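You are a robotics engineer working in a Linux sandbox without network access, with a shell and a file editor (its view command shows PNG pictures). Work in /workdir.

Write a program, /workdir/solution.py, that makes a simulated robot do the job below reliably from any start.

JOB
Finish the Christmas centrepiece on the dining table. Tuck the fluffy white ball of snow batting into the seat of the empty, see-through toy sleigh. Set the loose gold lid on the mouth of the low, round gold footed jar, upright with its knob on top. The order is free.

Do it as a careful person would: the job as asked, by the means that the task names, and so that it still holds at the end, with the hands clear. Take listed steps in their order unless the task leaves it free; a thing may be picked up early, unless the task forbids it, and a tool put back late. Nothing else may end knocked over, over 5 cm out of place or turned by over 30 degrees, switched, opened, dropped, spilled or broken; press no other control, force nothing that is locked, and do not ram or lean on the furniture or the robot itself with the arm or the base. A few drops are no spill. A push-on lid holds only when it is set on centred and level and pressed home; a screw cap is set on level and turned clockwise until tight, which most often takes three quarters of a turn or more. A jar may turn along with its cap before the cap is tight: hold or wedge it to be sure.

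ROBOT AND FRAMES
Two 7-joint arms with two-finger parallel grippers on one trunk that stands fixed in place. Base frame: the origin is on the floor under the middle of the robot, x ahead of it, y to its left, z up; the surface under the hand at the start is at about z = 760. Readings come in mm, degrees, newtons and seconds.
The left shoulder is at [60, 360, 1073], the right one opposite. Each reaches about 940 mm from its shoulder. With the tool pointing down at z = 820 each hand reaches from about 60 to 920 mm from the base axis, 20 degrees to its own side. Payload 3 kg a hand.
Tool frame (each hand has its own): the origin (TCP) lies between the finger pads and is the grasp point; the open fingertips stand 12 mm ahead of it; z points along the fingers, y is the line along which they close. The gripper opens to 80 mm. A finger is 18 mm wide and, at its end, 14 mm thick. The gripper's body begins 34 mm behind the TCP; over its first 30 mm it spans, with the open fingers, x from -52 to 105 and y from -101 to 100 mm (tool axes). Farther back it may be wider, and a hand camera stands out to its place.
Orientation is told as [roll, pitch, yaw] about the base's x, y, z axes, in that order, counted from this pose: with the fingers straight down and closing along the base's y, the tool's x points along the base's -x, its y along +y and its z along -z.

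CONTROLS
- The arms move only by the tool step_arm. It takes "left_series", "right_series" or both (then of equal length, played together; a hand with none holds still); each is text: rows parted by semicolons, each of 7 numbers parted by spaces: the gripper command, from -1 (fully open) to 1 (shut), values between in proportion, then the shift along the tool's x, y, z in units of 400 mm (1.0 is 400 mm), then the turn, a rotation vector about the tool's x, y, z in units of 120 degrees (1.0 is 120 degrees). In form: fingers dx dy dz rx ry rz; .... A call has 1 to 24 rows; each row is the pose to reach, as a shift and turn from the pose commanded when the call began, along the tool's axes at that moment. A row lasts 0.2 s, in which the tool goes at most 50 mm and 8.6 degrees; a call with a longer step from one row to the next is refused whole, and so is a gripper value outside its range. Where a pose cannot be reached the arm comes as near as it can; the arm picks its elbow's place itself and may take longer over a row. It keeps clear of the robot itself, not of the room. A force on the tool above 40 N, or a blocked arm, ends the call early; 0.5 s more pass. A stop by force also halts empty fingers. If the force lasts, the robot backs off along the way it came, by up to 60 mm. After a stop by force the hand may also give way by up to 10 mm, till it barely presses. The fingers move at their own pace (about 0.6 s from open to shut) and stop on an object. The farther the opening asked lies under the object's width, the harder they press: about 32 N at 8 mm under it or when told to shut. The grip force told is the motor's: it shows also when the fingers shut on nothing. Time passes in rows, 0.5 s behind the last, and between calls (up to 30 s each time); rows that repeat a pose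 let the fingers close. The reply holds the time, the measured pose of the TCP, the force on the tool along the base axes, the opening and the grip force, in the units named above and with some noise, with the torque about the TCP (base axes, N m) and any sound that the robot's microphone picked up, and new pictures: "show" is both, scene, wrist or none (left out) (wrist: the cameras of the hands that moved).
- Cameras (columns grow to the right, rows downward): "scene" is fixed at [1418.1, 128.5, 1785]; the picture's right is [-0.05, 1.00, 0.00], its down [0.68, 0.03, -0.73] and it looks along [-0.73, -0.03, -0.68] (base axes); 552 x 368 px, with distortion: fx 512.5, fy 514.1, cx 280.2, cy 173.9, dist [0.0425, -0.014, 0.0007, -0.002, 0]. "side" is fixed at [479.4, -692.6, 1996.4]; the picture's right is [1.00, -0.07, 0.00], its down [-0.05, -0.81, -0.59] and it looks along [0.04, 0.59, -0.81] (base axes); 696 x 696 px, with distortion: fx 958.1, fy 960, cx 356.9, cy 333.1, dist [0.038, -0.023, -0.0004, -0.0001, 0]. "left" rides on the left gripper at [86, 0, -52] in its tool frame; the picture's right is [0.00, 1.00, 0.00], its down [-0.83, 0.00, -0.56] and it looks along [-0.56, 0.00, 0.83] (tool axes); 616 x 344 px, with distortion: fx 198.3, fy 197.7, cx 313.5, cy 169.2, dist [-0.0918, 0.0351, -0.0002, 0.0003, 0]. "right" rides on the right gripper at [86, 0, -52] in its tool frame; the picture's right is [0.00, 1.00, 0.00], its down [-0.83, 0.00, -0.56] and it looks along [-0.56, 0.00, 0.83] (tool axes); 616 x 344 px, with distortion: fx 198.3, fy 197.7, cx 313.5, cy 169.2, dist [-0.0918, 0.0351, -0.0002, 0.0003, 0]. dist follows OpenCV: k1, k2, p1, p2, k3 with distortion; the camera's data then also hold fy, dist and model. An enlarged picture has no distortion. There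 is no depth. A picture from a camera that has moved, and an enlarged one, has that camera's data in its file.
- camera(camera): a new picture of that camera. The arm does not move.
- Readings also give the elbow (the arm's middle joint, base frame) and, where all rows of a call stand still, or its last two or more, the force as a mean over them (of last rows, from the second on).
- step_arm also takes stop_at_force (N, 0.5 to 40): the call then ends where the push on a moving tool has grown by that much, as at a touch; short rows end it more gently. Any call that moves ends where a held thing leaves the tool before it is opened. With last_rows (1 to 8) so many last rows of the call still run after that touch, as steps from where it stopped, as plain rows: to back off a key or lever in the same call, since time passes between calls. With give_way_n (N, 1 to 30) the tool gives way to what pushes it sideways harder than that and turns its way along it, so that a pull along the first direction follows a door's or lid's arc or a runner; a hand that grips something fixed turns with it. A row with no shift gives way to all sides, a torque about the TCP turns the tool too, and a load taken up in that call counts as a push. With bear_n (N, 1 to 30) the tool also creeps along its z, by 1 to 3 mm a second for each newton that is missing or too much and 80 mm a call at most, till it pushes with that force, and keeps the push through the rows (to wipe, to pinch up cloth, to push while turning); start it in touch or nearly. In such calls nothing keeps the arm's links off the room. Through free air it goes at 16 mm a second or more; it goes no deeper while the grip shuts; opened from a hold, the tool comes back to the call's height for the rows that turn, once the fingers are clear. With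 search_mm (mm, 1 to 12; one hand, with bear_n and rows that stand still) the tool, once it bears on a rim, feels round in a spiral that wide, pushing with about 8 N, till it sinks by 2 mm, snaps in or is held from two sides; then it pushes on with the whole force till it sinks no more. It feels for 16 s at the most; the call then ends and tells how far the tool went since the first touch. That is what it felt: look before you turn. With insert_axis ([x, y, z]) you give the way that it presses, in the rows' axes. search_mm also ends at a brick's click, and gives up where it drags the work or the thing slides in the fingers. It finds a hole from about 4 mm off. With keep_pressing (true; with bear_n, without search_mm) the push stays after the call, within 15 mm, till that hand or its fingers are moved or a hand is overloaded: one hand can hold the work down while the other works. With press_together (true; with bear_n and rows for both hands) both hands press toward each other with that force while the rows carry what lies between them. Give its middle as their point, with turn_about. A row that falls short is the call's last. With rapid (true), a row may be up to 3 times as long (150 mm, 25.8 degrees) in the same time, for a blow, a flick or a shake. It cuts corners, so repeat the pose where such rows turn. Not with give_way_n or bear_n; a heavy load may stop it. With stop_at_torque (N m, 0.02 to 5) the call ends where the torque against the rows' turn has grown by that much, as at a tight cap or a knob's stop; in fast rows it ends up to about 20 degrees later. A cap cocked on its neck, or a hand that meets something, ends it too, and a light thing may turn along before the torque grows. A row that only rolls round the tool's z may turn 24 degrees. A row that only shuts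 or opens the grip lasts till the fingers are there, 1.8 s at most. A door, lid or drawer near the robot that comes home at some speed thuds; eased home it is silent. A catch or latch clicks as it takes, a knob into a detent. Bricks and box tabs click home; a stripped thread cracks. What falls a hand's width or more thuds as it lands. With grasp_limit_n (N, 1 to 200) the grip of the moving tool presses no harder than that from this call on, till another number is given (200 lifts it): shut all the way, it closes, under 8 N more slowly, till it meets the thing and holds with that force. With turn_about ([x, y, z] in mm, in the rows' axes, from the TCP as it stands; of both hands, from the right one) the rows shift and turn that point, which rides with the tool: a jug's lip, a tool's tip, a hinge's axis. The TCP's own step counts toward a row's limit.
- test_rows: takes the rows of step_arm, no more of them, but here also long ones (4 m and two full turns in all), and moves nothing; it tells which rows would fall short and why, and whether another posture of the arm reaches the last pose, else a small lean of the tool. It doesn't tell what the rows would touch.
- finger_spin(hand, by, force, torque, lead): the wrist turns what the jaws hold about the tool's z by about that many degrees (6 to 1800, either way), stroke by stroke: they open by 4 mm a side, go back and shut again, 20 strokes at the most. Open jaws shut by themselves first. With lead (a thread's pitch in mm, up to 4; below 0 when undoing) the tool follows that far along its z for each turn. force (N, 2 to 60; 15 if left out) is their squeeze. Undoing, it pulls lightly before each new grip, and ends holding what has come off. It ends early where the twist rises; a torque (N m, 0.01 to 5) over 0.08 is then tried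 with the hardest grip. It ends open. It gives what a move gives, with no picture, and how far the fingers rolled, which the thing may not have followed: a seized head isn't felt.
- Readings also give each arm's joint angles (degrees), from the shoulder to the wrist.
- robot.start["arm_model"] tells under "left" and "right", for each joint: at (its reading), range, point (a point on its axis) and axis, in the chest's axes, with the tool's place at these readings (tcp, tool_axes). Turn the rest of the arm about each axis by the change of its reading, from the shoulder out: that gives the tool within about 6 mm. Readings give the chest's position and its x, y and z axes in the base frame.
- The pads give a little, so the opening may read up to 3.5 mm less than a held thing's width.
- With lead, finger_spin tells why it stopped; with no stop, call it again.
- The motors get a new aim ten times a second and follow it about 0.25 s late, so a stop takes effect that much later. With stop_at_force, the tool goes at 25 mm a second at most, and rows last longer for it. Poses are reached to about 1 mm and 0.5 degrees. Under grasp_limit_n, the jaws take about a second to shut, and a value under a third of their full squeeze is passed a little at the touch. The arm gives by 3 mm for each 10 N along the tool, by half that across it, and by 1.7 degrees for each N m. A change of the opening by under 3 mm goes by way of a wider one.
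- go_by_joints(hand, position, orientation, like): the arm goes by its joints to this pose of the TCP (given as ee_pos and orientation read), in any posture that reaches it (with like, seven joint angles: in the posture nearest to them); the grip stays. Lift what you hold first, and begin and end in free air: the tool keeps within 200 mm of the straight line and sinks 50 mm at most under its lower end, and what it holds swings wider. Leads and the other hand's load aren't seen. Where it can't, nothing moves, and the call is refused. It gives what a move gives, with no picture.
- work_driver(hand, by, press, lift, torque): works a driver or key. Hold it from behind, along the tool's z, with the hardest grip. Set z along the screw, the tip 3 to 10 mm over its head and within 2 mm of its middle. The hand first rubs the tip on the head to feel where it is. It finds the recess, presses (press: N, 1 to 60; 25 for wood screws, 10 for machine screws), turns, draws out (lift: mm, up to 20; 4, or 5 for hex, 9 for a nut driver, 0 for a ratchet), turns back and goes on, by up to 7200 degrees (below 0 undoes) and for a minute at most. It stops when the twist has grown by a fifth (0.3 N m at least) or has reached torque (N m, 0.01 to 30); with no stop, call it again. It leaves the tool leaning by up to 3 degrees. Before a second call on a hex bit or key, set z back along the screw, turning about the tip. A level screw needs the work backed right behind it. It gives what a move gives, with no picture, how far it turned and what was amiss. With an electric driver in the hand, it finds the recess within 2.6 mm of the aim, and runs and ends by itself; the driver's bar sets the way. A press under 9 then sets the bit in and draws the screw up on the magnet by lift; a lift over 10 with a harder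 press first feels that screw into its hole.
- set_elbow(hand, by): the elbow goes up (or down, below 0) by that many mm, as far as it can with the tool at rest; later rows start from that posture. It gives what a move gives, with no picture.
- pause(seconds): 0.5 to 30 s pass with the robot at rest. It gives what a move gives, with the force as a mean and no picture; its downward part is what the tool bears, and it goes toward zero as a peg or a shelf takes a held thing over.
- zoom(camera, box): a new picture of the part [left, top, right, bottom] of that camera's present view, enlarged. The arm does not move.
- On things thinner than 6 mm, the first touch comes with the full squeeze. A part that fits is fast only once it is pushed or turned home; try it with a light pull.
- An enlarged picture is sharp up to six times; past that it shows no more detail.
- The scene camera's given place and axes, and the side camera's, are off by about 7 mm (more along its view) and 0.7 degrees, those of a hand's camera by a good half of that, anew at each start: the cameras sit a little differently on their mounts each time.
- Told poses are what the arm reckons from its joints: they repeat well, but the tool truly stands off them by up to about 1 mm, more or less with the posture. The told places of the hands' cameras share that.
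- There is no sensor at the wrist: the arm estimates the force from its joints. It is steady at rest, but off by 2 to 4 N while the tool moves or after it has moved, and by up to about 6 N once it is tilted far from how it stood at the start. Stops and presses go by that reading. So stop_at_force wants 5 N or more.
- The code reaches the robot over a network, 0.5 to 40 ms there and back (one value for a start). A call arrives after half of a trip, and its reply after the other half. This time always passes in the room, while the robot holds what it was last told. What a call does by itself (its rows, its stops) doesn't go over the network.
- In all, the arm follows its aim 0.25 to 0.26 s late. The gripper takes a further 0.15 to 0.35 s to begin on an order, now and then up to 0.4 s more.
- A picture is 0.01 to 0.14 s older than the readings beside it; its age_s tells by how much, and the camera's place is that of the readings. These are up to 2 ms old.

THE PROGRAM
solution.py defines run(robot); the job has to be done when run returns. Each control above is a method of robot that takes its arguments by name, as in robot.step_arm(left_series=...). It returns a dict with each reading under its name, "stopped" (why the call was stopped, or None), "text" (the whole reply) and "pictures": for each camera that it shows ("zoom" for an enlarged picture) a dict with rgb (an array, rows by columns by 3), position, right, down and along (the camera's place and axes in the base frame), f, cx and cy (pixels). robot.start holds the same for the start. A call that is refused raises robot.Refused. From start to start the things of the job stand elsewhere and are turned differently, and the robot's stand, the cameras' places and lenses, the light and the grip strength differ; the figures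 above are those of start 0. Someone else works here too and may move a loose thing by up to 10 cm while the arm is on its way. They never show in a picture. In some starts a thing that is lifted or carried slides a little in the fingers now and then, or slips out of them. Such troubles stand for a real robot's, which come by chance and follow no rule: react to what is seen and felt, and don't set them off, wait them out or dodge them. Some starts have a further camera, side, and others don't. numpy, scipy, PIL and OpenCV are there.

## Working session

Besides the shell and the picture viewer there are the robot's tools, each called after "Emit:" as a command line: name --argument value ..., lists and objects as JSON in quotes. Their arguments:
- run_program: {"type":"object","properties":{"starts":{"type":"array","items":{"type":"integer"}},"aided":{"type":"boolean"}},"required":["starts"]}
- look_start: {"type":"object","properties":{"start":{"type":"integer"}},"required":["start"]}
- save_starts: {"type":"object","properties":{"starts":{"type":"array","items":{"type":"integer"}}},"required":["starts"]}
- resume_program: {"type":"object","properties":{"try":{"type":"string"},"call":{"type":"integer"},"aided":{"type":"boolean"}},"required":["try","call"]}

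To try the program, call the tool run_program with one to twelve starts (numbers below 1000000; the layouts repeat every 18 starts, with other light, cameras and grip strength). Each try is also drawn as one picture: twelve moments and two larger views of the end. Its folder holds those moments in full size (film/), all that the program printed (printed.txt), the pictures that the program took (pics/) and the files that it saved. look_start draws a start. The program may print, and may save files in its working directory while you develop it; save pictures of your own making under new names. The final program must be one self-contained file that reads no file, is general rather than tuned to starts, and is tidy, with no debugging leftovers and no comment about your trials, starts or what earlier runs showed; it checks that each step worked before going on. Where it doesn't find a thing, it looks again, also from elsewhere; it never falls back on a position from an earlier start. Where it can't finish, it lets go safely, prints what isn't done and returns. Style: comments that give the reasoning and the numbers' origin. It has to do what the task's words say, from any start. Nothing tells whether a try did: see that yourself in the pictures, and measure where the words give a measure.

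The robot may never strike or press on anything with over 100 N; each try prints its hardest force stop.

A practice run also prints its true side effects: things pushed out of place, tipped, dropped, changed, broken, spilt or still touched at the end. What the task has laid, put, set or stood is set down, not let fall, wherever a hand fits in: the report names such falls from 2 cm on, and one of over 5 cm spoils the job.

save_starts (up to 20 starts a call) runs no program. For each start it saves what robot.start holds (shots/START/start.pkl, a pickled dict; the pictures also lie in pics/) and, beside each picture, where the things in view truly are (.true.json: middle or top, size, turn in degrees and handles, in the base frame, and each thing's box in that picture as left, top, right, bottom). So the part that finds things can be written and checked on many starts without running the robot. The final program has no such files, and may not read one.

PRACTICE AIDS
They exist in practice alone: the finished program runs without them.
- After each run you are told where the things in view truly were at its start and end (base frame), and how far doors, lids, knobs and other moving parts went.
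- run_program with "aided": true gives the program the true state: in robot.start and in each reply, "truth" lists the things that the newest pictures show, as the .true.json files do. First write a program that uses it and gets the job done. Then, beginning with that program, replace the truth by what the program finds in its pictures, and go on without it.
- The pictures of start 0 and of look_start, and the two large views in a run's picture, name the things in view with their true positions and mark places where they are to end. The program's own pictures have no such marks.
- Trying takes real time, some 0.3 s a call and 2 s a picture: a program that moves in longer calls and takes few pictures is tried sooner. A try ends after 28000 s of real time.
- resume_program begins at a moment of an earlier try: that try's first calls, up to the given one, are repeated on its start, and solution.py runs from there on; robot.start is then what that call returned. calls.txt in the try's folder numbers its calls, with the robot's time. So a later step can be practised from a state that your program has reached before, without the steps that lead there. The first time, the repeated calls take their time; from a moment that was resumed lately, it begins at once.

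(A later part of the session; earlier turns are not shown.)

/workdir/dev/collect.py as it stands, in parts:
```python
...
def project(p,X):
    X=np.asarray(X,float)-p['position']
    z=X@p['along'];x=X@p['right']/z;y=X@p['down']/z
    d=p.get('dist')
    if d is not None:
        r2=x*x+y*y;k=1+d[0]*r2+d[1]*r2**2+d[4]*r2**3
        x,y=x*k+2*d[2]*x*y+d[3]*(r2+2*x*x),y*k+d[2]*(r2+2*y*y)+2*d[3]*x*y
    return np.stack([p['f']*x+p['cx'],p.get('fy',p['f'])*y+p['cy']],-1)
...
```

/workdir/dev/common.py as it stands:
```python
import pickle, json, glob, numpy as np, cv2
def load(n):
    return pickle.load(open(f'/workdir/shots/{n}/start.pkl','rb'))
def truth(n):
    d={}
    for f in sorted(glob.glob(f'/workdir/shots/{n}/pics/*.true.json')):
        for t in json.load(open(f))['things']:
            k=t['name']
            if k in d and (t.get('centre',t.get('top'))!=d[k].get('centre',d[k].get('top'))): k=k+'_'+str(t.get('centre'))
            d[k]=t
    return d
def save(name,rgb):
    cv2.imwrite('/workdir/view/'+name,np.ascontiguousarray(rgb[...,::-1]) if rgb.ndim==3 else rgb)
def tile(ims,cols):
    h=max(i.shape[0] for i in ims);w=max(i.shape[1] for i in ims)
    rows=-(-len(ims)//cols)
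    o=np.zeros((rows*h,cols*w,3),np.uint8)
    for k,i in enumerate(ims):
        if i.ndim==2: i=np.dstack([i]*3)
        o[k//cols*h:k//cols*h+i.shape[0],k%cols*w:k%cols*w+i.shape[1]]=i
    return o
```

```bash
cd /workdir/runs; for n in 1 2 3 4 5 7 8 9 12 13 14 15; do echo "== $n"; grep -E "stopped|MOVED|sound|\{'[^n]" 006_start$n/out.txt | grep -v "by as much as was asked" | cut -c1-330; done; echo; sed -n 13,22p 006_start13/out.txt | cut -c1-250;  echo; for n in 1 2 3 4 5 7 8 9 12 13 14 15; do python3 - <<E
import pickle
L=pickle.load(open('006_start$n/log.pkl','rb'))
o=[]
for l in L:
    if l['tag'] in('lidlift','hover1030','hover990','seated') and l['camera']=='left':
        t=l['truth']['jar lid'];p=l['state']['left_ee_pos'];o.append(([round(a-b) for a,b in zip(t['centre'],p)],t['tilt'],l['state']['left_opening']))
    if l['tag'] in('tuftlift','over965','in') and l['camera']=='right':
        t=l['truth']['tuft of snow batting'];p=l['state']['right_ee_pos'];o.append(([round(a-b) for a,b in zip(t['centre'],p)],l['state']['right_opening']))
print($n,str(o).replace(' ',''))
E
done
```

```text
== 1
27.5 left [ 335. -121. 1030.] -> [464.0, -48.1, 1036.9] [-3.6, 0.5, -20.4] [0.2, 0.4, 0.4] 80.1 0.2 stopped in row 10 (left hand): the force on the tool passed its limit at 49 N (the readings are from after the stop) (hand on the other arm); the commanded pose is now the measured one {'stops so far': '1, the hardest at 49 N'}
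29.2 left [ 335. -121.  950.] -> [436.6, -62.7, 1012.4] [-7.8, 2.8, -18.2] [-0.1, 1.5, 1.7] 80.1 0.1 stopped in row 6 (right hand): the force on the tool passed its limit at 40 N (the readings are from after the stop) (hand on the other arm); the commanded pose is now the measured one {'stops so far': '2, the hardest at 49 N'}
32.5 left [ 335. -121.  890.] -> [336.9, -118.5, 888.5] [0.4, -0.2, -24.5] [-0.4, 0.2, 1.0] 80.1 0.0 None {'stops so far': '2, the hardest at 49 N'}
LID MOVED [ 335. -121.  813.] [411. -64. 813.]
33.9 left [ 335. -121.  950.] -> [334.6, -121.3, 950.3] [0.4, -0.2, -24.4] [-0.3, 0.0, -1.2] 80.1 0.1 None {'stops so far': '2, the hardest at 49 N'}
36.2 left [411. -64. 890.] -> [411.1, -64.0, 889.2] [0.1, -0.1, -24.6] [-0.7, -0.1, 0.7] 80.1 0.1 None {'stops so far': '2, the hardest at 49 N'}
38.0 left [411. -64. 839.] -> [410.4, -64.0, 839.1] [0.1, 0.0, -24.6] [-1.3, 1.4, 0.0] 80.1 0.1 None {'stops so far': '2, the hardest at 49 N'}
39.9 left [410. -64. 839.] -> [410.3, -64.2, 839.4] [-0.1, 0.3, -24.2] [-1.0, 0.3, -0.4] 29.4 30.9 None {'stops so far': '2, the hardest at 49 N'}
41.2 left [411. -64. 855.] -> [411.1, -63.9, 854.7] [0.1, -0.2, -24.2] [-1.1, -0.3, -2.8] 29.4 31.8 None {'stops so far': '2, the hardest at 49 N'}
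44.2 left [ 411.  -64. 1030.] -> [411.4, -63.1, 1028.2] [0.3, -0.2, -24.8] [-1.0, 1.7, -6.9] 29.4 30.8 None {'stops so far': '2, the hardest at 49 N'}
45.7 left [ 740.   52. 1030.] -> [445.1, -50.9, 1029.1] [0.1, -1.1, -26.0] [0.2, 0.2, -3.0] 29.4 31.3 stopped in row 5 (left hand): the force on the tool passed its limit at 40 N (the readings are from after the stop); the commanded pose is now the measured one {'stops so far': '3, the hardest at 49 N'}
47.0 right [ 550.  -63. 1098.] -> [444.7, -221.3, 1093.1] [3.2, 8.7, 23.8] [0.0, -1.1, 1.6] 80.1 0.1 stopped in row 5 (right hand): the force on the tool passed its limit at 46 N (the readings are from after the stop) (hand on the other arm); the commanded pose is now the measured one {'stops so far': '4, the hardest at 49 N'}
54.1 left [ 740.   52. 1030.] -> [739.7, 51.8, 1030.1] [0.1, 0.1, -24.3] [-1.1, -0.5, -0.9] 29.4 31.2 None {'stops so far': '4, the hardest at 49 N'}
56.2 left [740.  52. 990.] -> [739.7, 51.5, 990.0] [-0.1, 0.6, -24.3] [0.0, -0.2, -1.9] 29.4 31.0 None {'stops so far': '4, the hardest at 49 N'}
61.8 left [740.  51. 961.] -> [740.7, 52.1, 960.9] [0.1, -0.2, -24.4] [0.8, 0.9, 1.1] 60.5 0.0 None {'stops so far': '4, the hardest at 49 N'}
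64.0 left [ 740.   52. 1060.] -> [739.4, 52.3, 1060.0] [0.1, -0.2, -24.4] [-1.0, 0.9, -1.1] 60.5 0.1 None {'stops so far': '4, the hardest at 49 N'}
67.5 left [ 450  300 1100] -> [450.3, 300.0, 1100.8] [-0.2, 0.3, 0.0] [-1.3, -1.7, 0.8] 80.1 0.0 None {'stops so far': '4, the hardest at 49 N'}
70.2 right [ 674. -158. 1046.] -> [674.0, -158.6, 1046.7] [0.1, -9.1, 6.8] [0.2, 0.6, 1.4] 80.1 0.1 None {'stops so far': '4, the hardest at 49 N'}
73.4 right [ 720. -230. 1023.] -> [719.7, -229.3, 1022.0] [0.0, -13.9, 65.0] [1.0, -0.2, 0.5] 80.1 0.1 None {'stops so far': '4, the hardest at 49 N'}
76.3 right [ 431. -250. 1000.] -> [431.2, -251.2, 1000.1] [-0.1, -0.1, 49.9] [-0.2, -0.7, 1.2] 80.1 0.0 None {'stops so far': '4, the hardest at 49 N'}
78.2 right [ 431. -250.  920.] -> [430.9, -249.9, 920.2] [0.1, 26.2, 50.1] [0.9, -0.9, 2.4] 80.1 0.0 None {'stops so far': '4, the hardest at 49 N'}
80.2 right [ 431. -250.  850.] -> [431.1, -249.5, 850.0] [0.2, 0.1, 50.2] [1.7, 0.8, 0.1] 80.1 0.1 None {'stops so far': '4, the hardest at 49 N'}
82.4 right [ 431. -250.  805.] -> [431.1, -249.7, 805.5] [-0.2, -0.1, 50.2] [0.7, -0.7, 0.2] 80.1 0.1 None {'stops so far': '4, the hardest at 49 N'}
91.6 right [ 431. -250.  806.] -> [431.2, -250.3, 805.9] [-0.2, -0.1, 49.7] [0.2, -0.1, 0.8] 22.8 4.4 None {'stops so far': '4, the hardest at 49 N'}
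93.3 right [ 431. -250.  806.] -> [431.2, -250.3, 805.9] [-0.2, -0.1, 49.7] [0.3, -0.2, 0.8] 22.8 3.8 None {'stops so far': '4, the hardest at 49 N'}
94.7 right [ 431. -250.  825.] -> [430.8, -250.3, 823.8] [-0.2, -0.1, 50.2] [-0.1, 0.7, -0.3] 22.8 4.1 None {'stops so far': '4, the hardest at 49 N'}
97.3 right [ 431. -250.  965.] -> [431.8, -250.3, 965.2] [0.2, -0.1, 50.3] [0.1, 1.7, 0.1] 22.8 4.2 None {'stops so far': '4, the hardest at 49 N'}
101.2 right [ 758. -148.  965.] -> [758.4, -149.0, 964.9] [0.2, 0.2, 64.5] [-0.1, 0.1, 1.3] 22.8 4.2 None {'stops so far': '4, the hardest at 49 N'}
103.5 right [ 758. -148.  905.] -> [758.0, -148.2, 904.3] [-0.3, 0.0, 65.0] [0.8, -0.2, 0.7] 22.8 4.0 None {'stops so far': '4, the hardest at 49 N'}
107.3 right [ 758. -148.  840.] -> [757.6, -148.3, 840.8] [0.1, -0.2, 65.0] [-0.1, -0.2, 1.2] 22.8 4.3 None {'stops so far': '4, the hardest at 49 N'}
108.7 right [ 758. -148.  841.] -> [757.7, -148.2, 840.0] [0.1, -0.1, 65.0] [0.3, -0.7, 0.9] 44.1 1.3 None {'stops so far': '4, the hardest at 49 N'}
110.1 right [ 758. -148.  847.] -> [757.7, -148.0, 847.3] [0.1, -0.2, 65.0] [0.5, 0.2, -0.2] 44.1 1.3 None {'stops so far': '4, the hardest at 49 N'}
111.8 right [ 758. -148.  847.] -> [757.7, -147.9, 847.3] [0.1, -0.2, 65.0] [0.6, -0.1, 0.0] 80.1 0.0 None {'stops so far': '4, the hardest at 49 N'}
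114.6 right [ 758. -148.  965.] -> [758.1, -147.2, 965.4] [-0.1, 0.3, 65.0] [-1.4, 0.7, 1.2] 80.1 0.0 None {'stops so far': '4, the hardest at 49 N'}
118.0 right [ 656. -160. 1038.] -> [656.0, -161.3, 1037.6] [0.0, -14.1, 7.3] [2.1, 1.6, 1.0] 80.1 0.1 None {'stops so far': '4, the hardest at 49 N'}
== 2
== 3
== 4
== 5
== 7
== 8
== 9
26.7 left [ 408.  -82. 1030.] -> [488.3, -40.3, 1038.6] [-0.1, -1.8, -24.4] [0.0, 1.7, 1.8] 80.1 0.0 stopped in row 10 (right hand): the force on the tool passed its limit at 40 N (the readings are from after the stop) (hand on the other arm); the commanded pose is now the measured one {'stops so far': '1, the hardest at 40 N'}
29.2 left [408. -82. 950.] -> [408.5, -81.8, 949.7] [0.1, 0.1, -24.4] [-0.7, 1.4, 1.3] 80.1 0.1 None {'stops so far': '1, the hardest at 40 N'}
31.0 left [408. -82. 890.] -> [408.5, -82.0, 890.3] [0.1, 0.1, -24.4] [-0.6, 0.3, 0.5] 80.1 0.1 None {'stops so far': '1, the hardest at 40 N'}
32.8 left [408. -82. 839.] -> [407.5, -81.5, 839.0] [-0.2, -0.2, -24.4] [1.1, 0.9, 1.5] 80.1 0.1 None {'stops so far': '1, the hardest at 40 N'}
34.8 left [408. -82. 839.] -> [407.5, -81.5, 839.1] [-0.2, -0.2, -24.4] [1.1, 0.5, 1.7] 29.5 24.5 None {'stops so far': '1, the hardest at 40 N'}
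36.2 left [408. -82. 855.] -> [407.9, -82.9, 854.6] [0.1, 0.2, -24.4] [-0.4, -0.4, -3.1] 29.3 25.2 None {'stops so far': '1, the hardest at 40 N'}
38.8 left [ 408.  -82. 1030.] -> [407.4, -81.5, 1015.2] [0.1, 0.2, -24.4] [0.2, -1.0, -1.1] 29.3 24.8 None {'stops so far': '1, the hardest at 40 N'}
42.7 left [ 740.   52. 1030.] -> [739.3, 52.7, 1031.5] [0.0, -0.3, -24.4] [-1.2, -0.8, -2.4] 29.3 25.0 None {'stops so far': '1, the hardest at 40 N'}
45.8 right [ 550.  -63. 1098.] -> [550.8, -63.6, 1097.8] [0.1, -32.0, 31.0] [-0.6, 0.3, -0.2] 80.1 0.1 None {'stops so far': '1, the hardest at 40 N'}
47.0 left [ 740.   52. 1030.] -> [739.8, 51.4, 1029.8] [0.0, -0.3, -24.4] [-1.5, 0.7, -1.9] 29.3 24.5 None {'stops so far': '1, the hardest at 40 N'}
48.8 left [740.  52. 990.] -> [740.1, 52.4, 989.8] [0.0, -0.3, -24.4] [-0.7, -0.5, -0.4] 29.3 25.2 None {'stops so far': '1, the hardest at 40 N'}
54.5 left [740.  52. 961.] -> [740.0, 52.3, 960.8] [-0.1, 0.1, -24.4] [0.0, -0.2, 1.0] 60.3 0.1 None {'stops so far': '1, the hardest at 40 N'}
56.6 left [ 740.   52. 1060.] -> [739.6, 52.1, 1060.1] [-0.1, 0.1, -24.4] [0.6, -0.8, 0.8] 60.3 0.1 None {'stops so far': '1, the hardest at 40 N'}
60.1 left [ 450  300 1100] -> [450.0, 299.4, 1098.3] [0.0, -0.4, -0.1] [0.0, -1.1, 0.2] 80.1 0.1 None {'stops so far': '1, the hardest at 40 N'}
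62.4 right [ 674. -158. 1046.] -> [673.3, -158.1, 1045.7] [0.2, -9.0, 7.1] [0.7, 1.1, 0.5] 80.1 0.1 None {'stops so far': '1, the hardest at 40 N'}
65.6 right [ 720. -230. 1023.] -> [720.3, -230.2, 1023.1] [-0.3, -13.8, 64.7] [0.0, 0.5, 0.0] 80.1 0.1 None {'stops so far': '1, the hardest at 40 N'}
68.4 right [ 431. -250. 1000.] -> [430.9, -250.9, 1000.3] [0.2, -0.1, 50.2] [0.5, -0.2, -0.4] 80.1 0.0 None {'stops so far': '1, the hardest at 40 N'}
70.3 right [ 431. -250.  920.] -> [431.5, -250.0, 920.1] [-0.2, 25.9, 49.8] [0.8, 0.0, 0.7] 80.1 0.0 None {'stops so far': '1, the hardest at 40 N'}
72.3 right [ 431. -250.  850.] -> [430.2, -250.5, 850.7] [0.0, 0.2, 50.1] [0.4, 1.3, 1.1] 80.1 0.1 None {'stops so far': '1, the hardest at 40 N'}
74.5 right [ 431. -250.  805.] -> [431.3, -249.1, 804.1] [0.0, 0.3, 50.1] [1.0, -0.5, 0.3] 80.1 0.0 None {'stops so far': '1, the hardest at 40 N'}
84.0 right [ 431. -249.  804.] -> [431.1, -249.4, 804.5] [0.3, 0.1, 50.1] [0.0, 0.7, 0.8] 26.4 3.4 None {'stops so far': '1, the hardest at 40 N'}
85.7 right [ 431. -249.  804.] -> [431.1, -249.4, 804.5] [0.3, 0.1, 50.1] [0.2, 0.6, 0.8] 26.4 2.8 None {'stops so far': '1, the hardest at 40 N'}
87.3 right [ 431. -250.  825.] -> [430.5, -250.2, 824.6] [-0.3, -0.2, 50.0] [0.1, 0.0, -0.4] 26.4 2.7 None {'stops so far': '1, the hardest at 40 N'}
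89.8 right [ 431. -250.  965.] -> [431.7, -249.4, 965.0] [-0.1, 0.1, 50.1] [0.1, -0.1, -0.3] 26.4 2.8 None {'stops so far': '1, the hardest at 40 N'}
93.8 right [ 758. -148.  965.] -> [757.7, -149.8, 964.5] [0.4, -0.2, 64.9] [-1.0, 0.5, 1.7] 26.4 2.7 None {'stops so far': '1, the hardest at 40 N'}
96.0 right [ 758. -148.  905.] -> [758.5, -148.2, 905.5] [0.0, 0.1, 64.9] [-1.1, 1.4, 1.0] 26.4 3.7 None {'stops so far': '1, the hardest at 40 N'}
99.9 right [ 758. -148.  840.] -> [758.5, -148.2, 840.0] [0.0, 0.1, 64.9] [0.0, 0.1, 0.0] 26.4 3.2 None {'stops so far': '1, the hardest at 40 N'}
102.1 right [ 758. -148.  840.] -> [758.5, -148.3, 840.1] [0.0, 0.2, 64.9] [0.3, 0.4, -0.1] 44.2 0.9 None {'stops so far': '1, the hardest at 40 N'}
103.5 right [ 758. -148.  847.] -> [757.9, -147.3, 846.5] [-0.3, -0.2, 64.9] [0.8, -0.1, -1.1] 44.2 1.7 None {'stops so far': '1, the hardest at 40 N'}
105.0 right [ 758. -147.  846.] -> [757.8, -147.4, 847.0] [-0.2, -0.3, 64.9] [-0.5, 0.1, 0.6] 80.1 0.1 None {'stops so far': '1, the hardest at 40 N'}
107.8 right [ 758. -148.  965.] -> [758.6, -148.4, 964.8] [-0.1, 0.1, 64.9] [0.2, 0.0, -0.4] 80.1 0.0 None {'stops so far': '1, the hardest at 40 N'}
111.1 right [ 656. -160. 1038.] -> [655.3, -161.1, 1037.6] [0.1, -13.8, 7.3] [0.3, 0.7, 0.4] 80.1 0.0 None {'stops so far': '1, the hardest at 40 N'}
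== 12
LID MOVED [380.  50. 813.] [378. -37. 813.]
== 13
39.7 left [ 313.  153. 1030.] -> [312.8, 152.9, 1030.0] [-0.1, 0.2, -20.7] [1.3, -0.1, -2.1] 0.0 31.8 stopped in row 12 (left hand): the held thing left the tool; the commanded pose is now the measured one {'heard': 'thud'}
== 14
LID MOVED [409. -41. 813.] [422.  46. 813.]
== 15

33.1 left [313. 153. 839.] -> [313.3, 153.2, 838.4] [0.2, -0.2, -20.6] [-1.1, 0.0, 0.7] 80.2 0.1 None 
34.9 left [313. 153. 838.] -> [313.3, 153.2, 838.4] [0.3, -0.2, -20.6] [-1.8, 0.3, -0.2] 29.3 41.3 None 
       {'name': 'jar lid', 'centre': [313.0, 154.0, 814.0], 'yaw': 7.0, 'tilt': 0, 'foot_top_z': [760.0, 867.0]}
36.4 left [313. 153. 855.] -> [313.0, 152.8, 855.2] [-0.1, 0.2, -20.7] [-0.7, -0.9, -3.1] 29.3 41.4 None 
       {'name': 'jar lid', 'centre': [313.0, 153.0, 830.0], 'yaw': 7.0, 'tilt': 1, 'foot_top_z': [776.0, 884.0]}
39.7 left [ 313.  153. 1030.] -> [312.8, 152.9, 1030.0] [-0.1, 0.2, -20.7] [1.3, -0.1, -2.1] 0.0 31.8 stopped in row 12 (left hand): the held thing left the tool; the commanded pose is now the measured one {'heard': 'thud'}
44.2 left [ 740.  102. 1030.] -> [740.1, 102.4, 1029.8] [-0.1, 0.2, -20.7] [-0.7, 0.7, -0.2] 0.0 31.4 None 
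47.3 right [ 557.  -23. 1098.] -> [556.7, -22.6, 1097.3] [0.1, -31.8, 34.0] [-0.7, -0.5, 0.9] 80.2 0.1 None 
48.5 left [ 740.  102. 1030.] -> [740.3, 101.4, 1029.9] [0.2, -0.2, -20.7] [-0.5, 0.1, -1.2] 0.0 32.0 None 
       {'name': 'jar lid', 'centre': [320.0, 169.0, 813.0], 'yaw': 5.0, 'tilt': 0, 'foot_top_z': [760.0, 867.0]}

1 [([1,0,-26],1,29.4),([0,0,-26],0,29.4),([0,0,-26],1,29.4),([0,0,-25],0,29.4),([1,0,-19],22.8),([1,1,-20],22.8),([0,1,-18],22.8)]
2 [([1,-1,-37],0,29.1),([2,0,-36],0,29.1),([1,-1,-36],1,29.1),([3,-2,-36],5,29.1),([0,0,-19],19.2),([1,0,-18],19.2),([1,1,-16],19.2)]
3 [([0,0,-26],1,29.4),([-1,0,-26],0,29.4),([0,0,-26],0,29.4),([0,0,-26],0,29.4),([1,0,-18],23.2),([1,0,-18],23.2),([1,2,-17],23.2)]
4 [([-1,0,-25],1,29.1),([0,0,-26],0,29.1),([0,0,-25],0,29.1),([0,0,-25],0,29.1),([0,0,-18],26.2),([1,1,-18],26.2),([0,0,-17],26.2)]
5 [([1,1,-26],0,29.3),([0,1,-26],0,29.3),([1,1,-26],0,29.3),([0,1,-26],0,29.3),([1,1,-19],19.4),([2,1,-19],19.4),([0,1,-17],19.4)]
7 [([0,0,-25],1,29.4),([0,1,-25],1,29.4),([0,0,-25],1,29.4),([0,0,-25],0,29.4),([1,0,-18],25.8),([0,0,-19],25.8),([1,1,-16],26.0)]
8 [([0,0,-25],0,29.2),([0,0,-26],0,29.2),([-1,0,-25],0,29.2),([-1,0,-26],0,29.2),([2,0,-18],26.2),([1,-1,-19],26.2),([1,0,-17],26.2)]
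9 [([0,0,-26],0,29.3),([0,1,-26],1,29.3),([0,0,-26],1,29.3),([0,0,-25],0,29.3),([0,-1,-17],26.4),([0,0,-18],26.4),([0,0,-16],26.4)]
12 [([1,0,-25],0,29.4),([3,-1,-26],1,29.4),([3,-1,-26],0,29.4),([4,-2,-26],4,29.4),([0,0,-20],25.9),([1,0,-19],25.9),([1,0,-18],25.9)]
13 [([0,0,-25],1,29.3),([-420,68,-217],0,0.0),([-419,67,-177],0,0.0),([-420,67,-145],0,0.0),([1,1,-18],26.2),([1,1,-19],26.2),([1,1,-17],26.2)]
14 [([1,0,-25],0,29.3),([0,1,-25],1,29.3),([1,1,-25],1,29.3),([0,0,-25],0,29.3),([1,1,-20],24.1),([0,2,-20],17.4),([0,2,-18],17.4)]
15 [([-1,0,-26],0,29.6),([-1,-1,-26],0,29.6),([0,0,-26],0,29.6),([0,-1,-25],0,29.6),([0,1,-18],26.2),([0,1,-19],26.2),([0,1,-17],26.2)]
```

```bash
cd /workdir/dev; cat > v1_view.py <<'E'
import itertools
from dataclasses import dataclass
from typing import Callable

import cv2
import numpy as np
from scipy.optimize import least_squares
from scipy.spatial.transform import Rotation

TABLE_Z = 760.0   # height of the table top, as given for the robot's stand
RUNNER_Z = 762.0  # the cloth runner on it is 2 mm thick
UP = np.array([0.0, 0.0, 1.0])


def turned(angles):
    """Rotation matrix (or matrices) of turns about the base's x, y and z, in degrees."""
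    return Rotation.from_euler("xyz", angles, degrees=True).as_matrix()


def heading(degrees):
    """Level unit vector(s) at that angle from the base's x."""
    a = np.radians(degrees)
    return np.stack([np.cos(a), np.sin(a), np.zeros_like(a)], -1)


def level_grid(area, step, z):
    """Points that cover area = (x0, x1, y0, y1) at one height; rows run along x."""
    xs, ys = np.arange(area[0], area[1], step), np.arange(area[2], area[3], step)
    return np.stack(np.broadcast_arrays(xs[:, None], ys[None, :], float(z)), -1)


def blurred(image, sigma):
    return cv2.GaussianBlur(image, (0, 0), sigma)


# --------------------------------------------------------------------------------------
# Pictures and their geometry
# --------------------------------------------------------------------------------------

class View:
    """A picture with its camera. Pixel i covers the coordinates from i to i + 1."""

    def __init__(self, camera, picture, mount_error):
        self.camera, self.picture = camera, picture
        self.focal = np.array([picture["f"], picture.get("fy", picture["f"])])
        self.centre = np.array([picture["cx"], picture["cy"]])
        self.dist = np.array(picture.get("dist", np.zeros(5)), float)
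        self.size = np.array(picture["rgb"].shape[1::-1])
        # In logarithms, brightness and colour cast are mere offsets. The 12 grey levels
        # added keep the grain of dark parts from being blown up.
        self.log = np.log(picture["rgb"].astype(np.float32) + 12)
        self.edge_fields = {}
        self.remount(mount_error)

    def remount(self, error):
        """Correct the told pose by a shift (mm) and turn (degrees) in the camera's axes."""
        told = np.array([self.picture[axis] for axis in ("right", "down", "along")]).T
        self.eye = self.picture["position"] + told @ error[:3]
        self.axes = told @ turned(error[3:])

    def project(self, points):
        """Pixels of points; those beside or behind the camera land outside the picture."""
        local = (points - self.eye) @ self.axes
        depth = np.maximum(local[..., 2], 1e-3)
        x, y = local[..., 0] / depth, local[..., 1] / depth
        k1, k2, p1, p2, k3 = self.dist
        r2 = x * x + y * y
        gain = 1 + r2 * (k1 + r2 * (k2 + r2 * k3))
        bent = np.stack([x * gain + 2 * p1 * x * y + p2 * (r2 + 2 * x * x),
                         y * gain + 2 * p2 * x * y + p1 * (r2 + 2 * y * y)], -1)
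        pixels = bent * self.focal + self.centre
        # Past 63 degrees off the axis the lens polynomial may fold back into the picture.
        pixels[r2 > 4] = -1000
        return pixels

    def on_level(self, pixels, z):
        """Where the rays through these pixels meet the level plane at height z."""
        bent = ((pixels - self.centre) / self.focal).reshape(-1, 1, 2)
        straight = cv2.undistortPoints(bent, np.eye(3), self.dist).reshape(-1, 2)
        rays = straight @ self.axes[:, :2].T + self.axes[:, 2]
        return self.eye + rays * ((z - self.eye[2]) / rays[:, 2:])

    def holds(self, pixels):
        return np.all((pixels > 1) & (pixels < self.size - 1), -1)

    def pixels_per_mm(self, point):
        return self.focal[0] / np.linalg.norm(point - self.eye)

    def aim(self):
        """The spot of the table in the middle of the picture."""
        return self.on_level(self.size / 2, TABLE_Z)[0]

    def edge_field(self, sigma):
        """Edges at a blur of sigma pixels, as vectors at twice the gradient's angle.

        Doubling the angle drops the edge's sign, which on mirror gold and on clear plastic
        depends on what is reflected or lies behind. Dividing by the contrast nearby makes a
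        faint clean edge count like a strong one (length near 1), whatever the light.
        """
        sigma = round(max(sigma, 0.7), 1)
        if sigma not in self.edge_fields:
            # The runner's pattern lies mostly in the blue channel, so that gets less weight.
            smooth = blurred(self.log, sigma) * np.float32(WEIGHTS)
            gx, gy = (cv2.Scharr(smooth, -1, *d, scale=sigma / 32) for d in ((1, 0), (0, 1)))
            xx, yy, xy = (gx * gx).sum(-1), (gy * gy).sum(-1), (gx * gy).sum(-1)
            contrast = 0.5 * (xx + yy + blurred(xx + yy, 2.5 * sigma)) + EPS ** 2
            self.edge_fields[sigma] = np.dstack([xx - yy, 2 * xy]) / contrast[..., None]
        return self.edge_fields[sigma]

WEIGHTS=(1,1,.3)
EPS=0.015

def sample(image, pixels):
    """Values of an image at a 2-D array of pixels; zero outside it."""
    return cv2.remap(image, (pixels - 0.5).astype(np.float32), None, cv2.INTER_LINEAR)


# --------------------------------------------------------------------------------------
# Calibration of the camera mounts on the runner's pattern
# --------------------------------------------------------------------------------------

def pattern_matches(views):
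    """Find the same bits of cloth in pairs of views: a list of (a, b, pixels, pixels)."""
    step = 1.5   # mm a cell; the pattern's spots are 5 to 10 mm across
    half = 16    # a patch of 50 mm holds enough spots to be one of a kind
    slack = 24   # 36 mm: three times what 7 mm and 0.7 degrees make on the table
    grid = level_grid(WORK_AREA, step, RUNNER_Z)
    edge = half + slack
    cells = list(itertools.product(*(range(edge, n - edge, half) for n in grid.shape[:2])))

    def window(image, cell, radius):
        return image[cell[0] - radius:cell[0] + radius + 1,
                     cell[1] - radius:cell[1] + radius + 1]

    maps, patterned = [], []
    for view in views:
        pixels = view.project(grid)
        blue, seen = sample(view.log[..., 2], pixels), view.holds(pixels)
        spots = np.clip(blurred(blue, 0.7) - blurred(blue, 3.5), -0.3, 0.3)
        maps.append(spots)
        # The cloth's contrast is 0.03 or more. Wood grain (under 0.015) is left out, since
        # it lies at another height.
        patterned.append({c for c in cells if window(seen, c, half + 4).all()
                          and np.percentile(np.abs(window(spots, c, half)), 35) > 0.015})

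    matches = []
    for a, b in itertools.combinations(range(len(views)), 2):
        here, there = [], []
        for cell in sorted(patterned[a] & patterned[b]):
            likeness = cv2.matchTemplate(window(maps[b], cell, edge),
                                         window(maps[a], cell, half), cv2.TM_CCOEFF_NORMED)
            peak = np.array(np.unravel_index(likeness.argmax(), likeness.shape))
            if likeness.max() < 0.75 or np.abs(peak - slack).max() == slack:
                continue
            top = window(likeness, peak, 1)
            # The vertex of a parabola through the peak gives the fraction of a cell.
            fraction = [(p - r) / (2 * (p - 2 * q + r)) for p, q, r in (top[:, 1], top[1])]
            here.append(grid[cell])
            there.append(grid[cell] + np.append(peak - slack + fraction, 0) * step)
        if len(here) >= 4:
            matches.append((views[a], views[b], views[a].project(np.array(here)),
                            views[b].project(np.array(there))))
    return matches


def calibrate(views):
    """Mount errors of the cameras that make all these views agree on the cloth.

    A hand camera is told 4 mm off, as much as the lid has play in the jar. The error turns
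    with the hand while the cloth stays, so views at several hand turns reveal it. Returns
    the errors of those cameras whose matches are many and agree to 1 mm afterwards.
    """
    matches = pattern_matches(views)
    names = sorted({view.camera for view in views})
    spread = np.array([[4] * 3 + [0.4] * 3 if name in SIDE else [7] * 3 + [0.7] * 3
                       for name in names])  # as stated for the cameras

    def gaps(errors):
        for view in views:
            view.remount(errors[names.index(view.camera)])
        return [(a.on_level(pa, RUNNER_Z) - b.on_level(pb, RUNNER_Z))[:, :2].ravel()
                for a, b, pa, pb in matches]

    def misfit(scaled):
        return np.concatenate(gaps(scaled.reshape(-1, 6) * spread) + [0.5 * scaled])

    solved = least_squares(misfit, np.zeros(spread.size), loss="soft_l1", f_scale=0.5)
    errors = solved.x.reshape(-1, 6) * spread
    agreeing = dict.fromkeys(names, 0)
    for (a, b, _, _), gap in zip(matches, gaps(errors)):
        for name in {a.camera, b.camera}:
            agreeing[name] += np.sum(np.hypot(gap[::2], gap[1::2]) < 1)
    print(agreeing, np.median(np.abs(solved.fun)).round(2), len(solved.fun)//2, errors.round(1).tolist())  #DEV
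    return {name: error for name, error in zip(names, errors) if agreeing[name] >= 30}

SIDE={'left':1,'right':-1}
WORK_AREA=(100,1050,-550,550)
E
cat > t_cal.py <<'E'
from common import *
from v1_view import *
import time,sys,os
for d in sorted(glob.glob('../runs/00[56]_*')):
    L=pickle.load(open(d+'/log.pkl','rb'))
    V=[View(l['camera'],l,np.zeros(6)) for l in L if l['tag']=='survey' and 'dist' not in l]
    t=time.time();print(d[8:],end=' ');C=calibrate(V);pickle.dump(C,open(os.path.basename(d)+'.cal','wb'))
print(time.time()-t)
E
python3 t_cal.py | sed 's/np.int64//g; s/, /,/g'
```

```text
005_start0 {'left': (688),'right': (1001),'scene': (201)} 0.14 1353 [[1.6,-0.3,-6.7,-0.2,0.2,0.6],[4.2,-4.7,-4.0,-0.2,0.0,0.5],[-3.2,-5.6,14.3,0.5,0.1,0.2]]
005_start17 {'left': (474),'right': (761),'scene': (113)} 0.13 1028 [[-0.1,-1.6,-2.9,-0.6,0.6,0.1],[-3.0,-2.0,-6.9,0.2,0.1,0.0],[3.1,-3.0,9.7,0.1,-0.1,0.8]]
005_start6 {'left': (923),'right': (1008),'scene': (215)} 0.14 1510 [[2.1,-3.3,1.6,-0.4,-0.1,-0.1],[3.9,-1.6,5.6,0.3,0.1,0.6],[-7.9,-2.0,-0.3,0.2,0.3,-0.3]]
006_start1 {'left': (897),'right': (1045),'scene': (256)} 0.15 1574 [[2.3,2.7,-0.7,0.1,0.1,0.1],[-0.1,-1.0,-3.0,-0.2,0.3,-0.3],[0.3,0.7,-0.1,-0.0,-0.9,-0.2]]
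006_start12 {'left': (943),'right': (1146),'scene': (175)} 0.17 1623 [[-3.2,-2.5,4.3,0.2,-0.4,0.1],[-2.0,-3.6,-2.4,0.0,-0.0,-0.3],[-0.3,-6.4,0.8,-0.4,0.4,-0.2]]
006_start13 {'left': (810),'right': (1054),'scene': (114)} 0.25 1489 [[2.4,1.3,-3.4,-0.1,0.0,-0.1],[-3.7,-3.1,-0.7,0.2,0.4,-0.1],[2.9,-3.5,12.1,0.1,-0.0,-0.1]]
006_start14 {'left': (790),'right': (947),'scene': (144)} 0.27 1472 [[-2.7,3.0,-7.3,0.1,0.4,-0.5],[-0.3,-1.7,3.6,0.0,0.4,-0.4],[-2.0,5.2,3.8,0.7,0.1,-0.3]]
006_start15 {'left': (673),'right': (849),'scene': (99)} 0.17 1198 [[-0.3,-0.6,5.1,0.0,0.6,-0.1],[-1.3,-2.6,5.6,-0.2,0.0,0.2],[7.3,7.5,-2.2,0.1,0.2,0.3]]
006_start2 {'left': (626),'right': (846),'scene': (194)} 0.2 1222 [[-2.1,1.4,1.3,-0.0,0.2,0.2],[-3.6,-0.6,6.9,0.2,-0.0,0.1],[4.9,-0.6,0.7,0.1,0.3,0.1]]
006_start3 {'left': (690),'right': (990),'scene': (236)} 0.23 1363 [[-0.0,-3.0,4.4,-0.1,0.2,-0.3],[1.7,1.2,-1.8,-0.3,-0.3,0.4],[-5.3,5.1,-6.2,0.2,0.3,0.5]]
006_start4 {'left': (960),'right': (1241),'scene': (176)} 0.19 1662 [[-1.1,-3.5,-4.4,-0.2,0.0,0.1],[-1.2,1.0,1.9,-0.2,0.1,0.1],[-1.0,-4.2,1.0,0.1,1.1,1.2]]
006_start5 {'left': (992),'right': (1306),'scene': (260)} 0.17 1777 [[-0.6,-1.7,-5.9,-0.0,-0.1,0.2],[2.4,0.1,2.0,0.1,-0.3,0.5],[3.9,3.0,-23.2,-0.4,0.1,-0.0]]
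006_start7 {'left': (571),'right': (686),'scene': (130)} 0.21 1064 [[0.4,4.5,-3.5,0.3,0.8,0.3],[0.0,-1.1,2.5,-0.3,0.6,-0.2],[11.9,-2.9,26.0,0.3,0.4,-0.3]]
006_start8 {'left': (1035),'right': (1224),'scene': (145)} 0.2 1735 [[-1.3,2.5,5.7,0.1,0.5,-0.4],[0.3,-2.7,-14.5,-0.2,-0.2,-0.1],[-1.8,-0.8,-5.3,0.9,-0.3,0.4]]
006_start9 {'left': (795),'right': (913),'scene': (61)} 0.2 1369 [[2.0,-6.8,4.3,-0.4,0.1,0.4],[3.0,-2.3,-5.8,-0.3,0.2,0.1],[-3.1,-0.8,8.0,0.3,0.4,-0.4]]
1.0255215167999268
```

```bash
cd /workdir/dev; cat > data.py <<'E'
from common import *
import os
def runs(pat='00[56]_*'):
    for d in sorted(glob.glob('/workdir/runs/'+pat)):
        yield os.path.basename(d),pickle.load(open(d+'/log.pkl','rb')),pickle.load(open('/workdir/dev/'+os.path.basename(d)+'.cal','rb'))
def tpose(l,what):
    T=l['truth']
    if what=='lid': return np.r_[np.array(T['jar lid']['centre'])-[0,0,53.4],0,0,0]
    if what=='jar': return np.r_[T['footed jar']['centre'][:2],762,0,0,0]
    if what=='sleigh': return np.r_[T['left sleigh seat']['top'][:2],762,0,0,T['left sleigh seat']['yaw']]
    if what=='tuft': return np.r_[T['tuft of snow batting']['centre'],0,0,0]
E
cat > learn.py <<'E'
from data import *
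from v1_view import *
def sc(v,P,T,blur):
    px=v.project(P);d=v.project(P+T)-px;a=2*np.arctan2(d[...,1],d[...,0])
    f=sample(v.edge_field(blur*v.pixels_per_mm(P.reshape(-1,3).mean(0))),px)
    return -(f[...,0]*np.cos(a)+f[...,1]*np.sin(a))
def show(M,a,z,k=3,top=None):
    im=np.clip(M/(top or M.max())*255,0,255).astype(np.uint8)[::-1]
    im=cv2.applyColorMap(cv2.resize(im,None,fx=k,fy=k),cv2.COLORMAP_INFERNO)[...,::-1].copy()
    for i,x in enumerate(a):
        if x%10==0: cv2.putText(im,str(int(x)),(i*k,10),0,.33,(0,255,255));im[:,i*k+1,1]=np.maximum(60,im[:,i*k+1,1])
    for i,x in enumerate(z[::-1]):
        if x%10==0: cv2.putText(im,str(int(x)),(0,i*k),0,.33,(0,255,255));im[i*k+1,:,1]=np.maximum(60,im[i*k+1,:,1])
    return im
from scipy.ndimage import maximum_filter
def peaks(M,a,z,n=10):
    i,j=np.nonzero(M==maximum_filter(M,7));o=np.argsort(-M[i,j])[:n]
    print([(float(a[j[k]]),float(z[i[k]]),round(float(M[i[k],j[k]]),2)) for k in o])
r=np.arange(0,90,.5);z=np.arange(-5,145,.5);f=np.arange(-95,85,.5);w=np.arange(-55,55,.5)
A={k:[] for k in('lid','jar','cross','side')}
for n,L,C in runs():
    for l in L:
        t,c=l['tag'],l['camera']
        if c=='side': continue
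        v=View(c,l,C[c])
        for what,ok in(('lid',t=='lid950' or (t=='hover1030' and c=='right' and '13' not in n) or (t=='lid890' and 'dist' not in l)),('jar',t=='jar' or (t=='hover1030' and c=='right') or (t=='survey' and c=='scene' and 'dist' not in l))):
            if not ok: continue
            o=tpose(l,what)[:3];b=np.degrees(np.arctan2(*(v.eye-o)[1::-1]))
            A[what].append(np.mean([sc(v,o+r[None,:,None]*heading(a)+z[:,None,None]*UP,heading(a+90),.6) for a in b+np.arange(-105,106,15)],0))
        if t=='sleigh' or (t=='survey' and c=='right' and 'dist' not in l):
            p=tpose(l,'sleigh');F=heading(p[5]);S=heading(p[5]+90)
            A['cross'].append(np.mean([sc(v,p[:3]+f[None,:,None]*F+z[:,None,None]*UP+s*S,S,1.) for s in range(-35,36,10)],0))
            A['side'].append([np.mean([sc(v,p[:3]+f[None,:,None]*F+z[:,None,None]*UP+s*S,F*np.cos(a)+UP*np.sin(a),1.) for s in (-41,41)],0) for a in np.radians(np.arange(0,180,15))])
            if len(A['side'])>1: A['side']=[np.sum(A['side'],0)]
M={k:np.mean(v,0) for k,v in A.items()};M['side']=M['side'].max(0)/len(A['cross'])
for k in M: print(k,end=' ');peaks(M[k],r if k in('lid','jar') else f,z)
save('a.png',np.vstack([np.hstack([show(M['lid'],r,z),show(M['cross'],f,z)]),np.hstack([show(M['jar'],r,z),show(M['side'],f,z)])]))
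E
time python3 learn.py
```

```text
lid [(64.5, 18.5, 0.67), (65.0, 6.5, 0.48), (58.5, 27.5, 0.41), (69.5, 22.5, 0.36), (62.0, -1.5, 0.35), (31.0, 55.5, 0.34), (30.5, 52.5, 0.34), (64.0, 28.5, 0.28), (14.5, 79.5, 0.27), (13.5, 77.5, 0.27)]
jar [(58.5, 133.0, 0.88), (79.5, 67.5, 0.59), (78.0, 75.5, 0.59), (79.0, 79.5, 0.59), (79.5, 83.5, 0.58), (81.0, 72.0, 0.55), (58.0, 117.0, 0.54), (55.5, 114.5, 0.53), (75.5, 79.0, 0.5), (61.0, 108.0, 0.42)]
cross [(67.0, 87.0, 0.81), (-80.5, 132.5, 0.72), (39.0, 30.0, 0.72), (-82.5, 130.5, 0.71), (66.5, 81.0, 0.71), (40.5, 35.0, 0.63), (62.5, 77.5, 0.52), (61.0, 71.5, 0.52), (32.0, -5.0, 0.48), (-92.5, 120.0, 0.48)]
side [(13.0, 55.0, 0.79), (-59.5, 111.0, 0.77), (-62.0, 115.5, 0.77), (62.5, 64.5, 0.76), (44.0, 67.0, 0.75), (56.5, 52.0, 0.75), (-56.5, 106.5, 0.74), (-64.5, 119.0, 0.74), (9.5, 58.5, 0.73), (61.0, 55.0, 0.71)]
real	0m51.188s
user	0m51.794s
sys	0m1.074s
```

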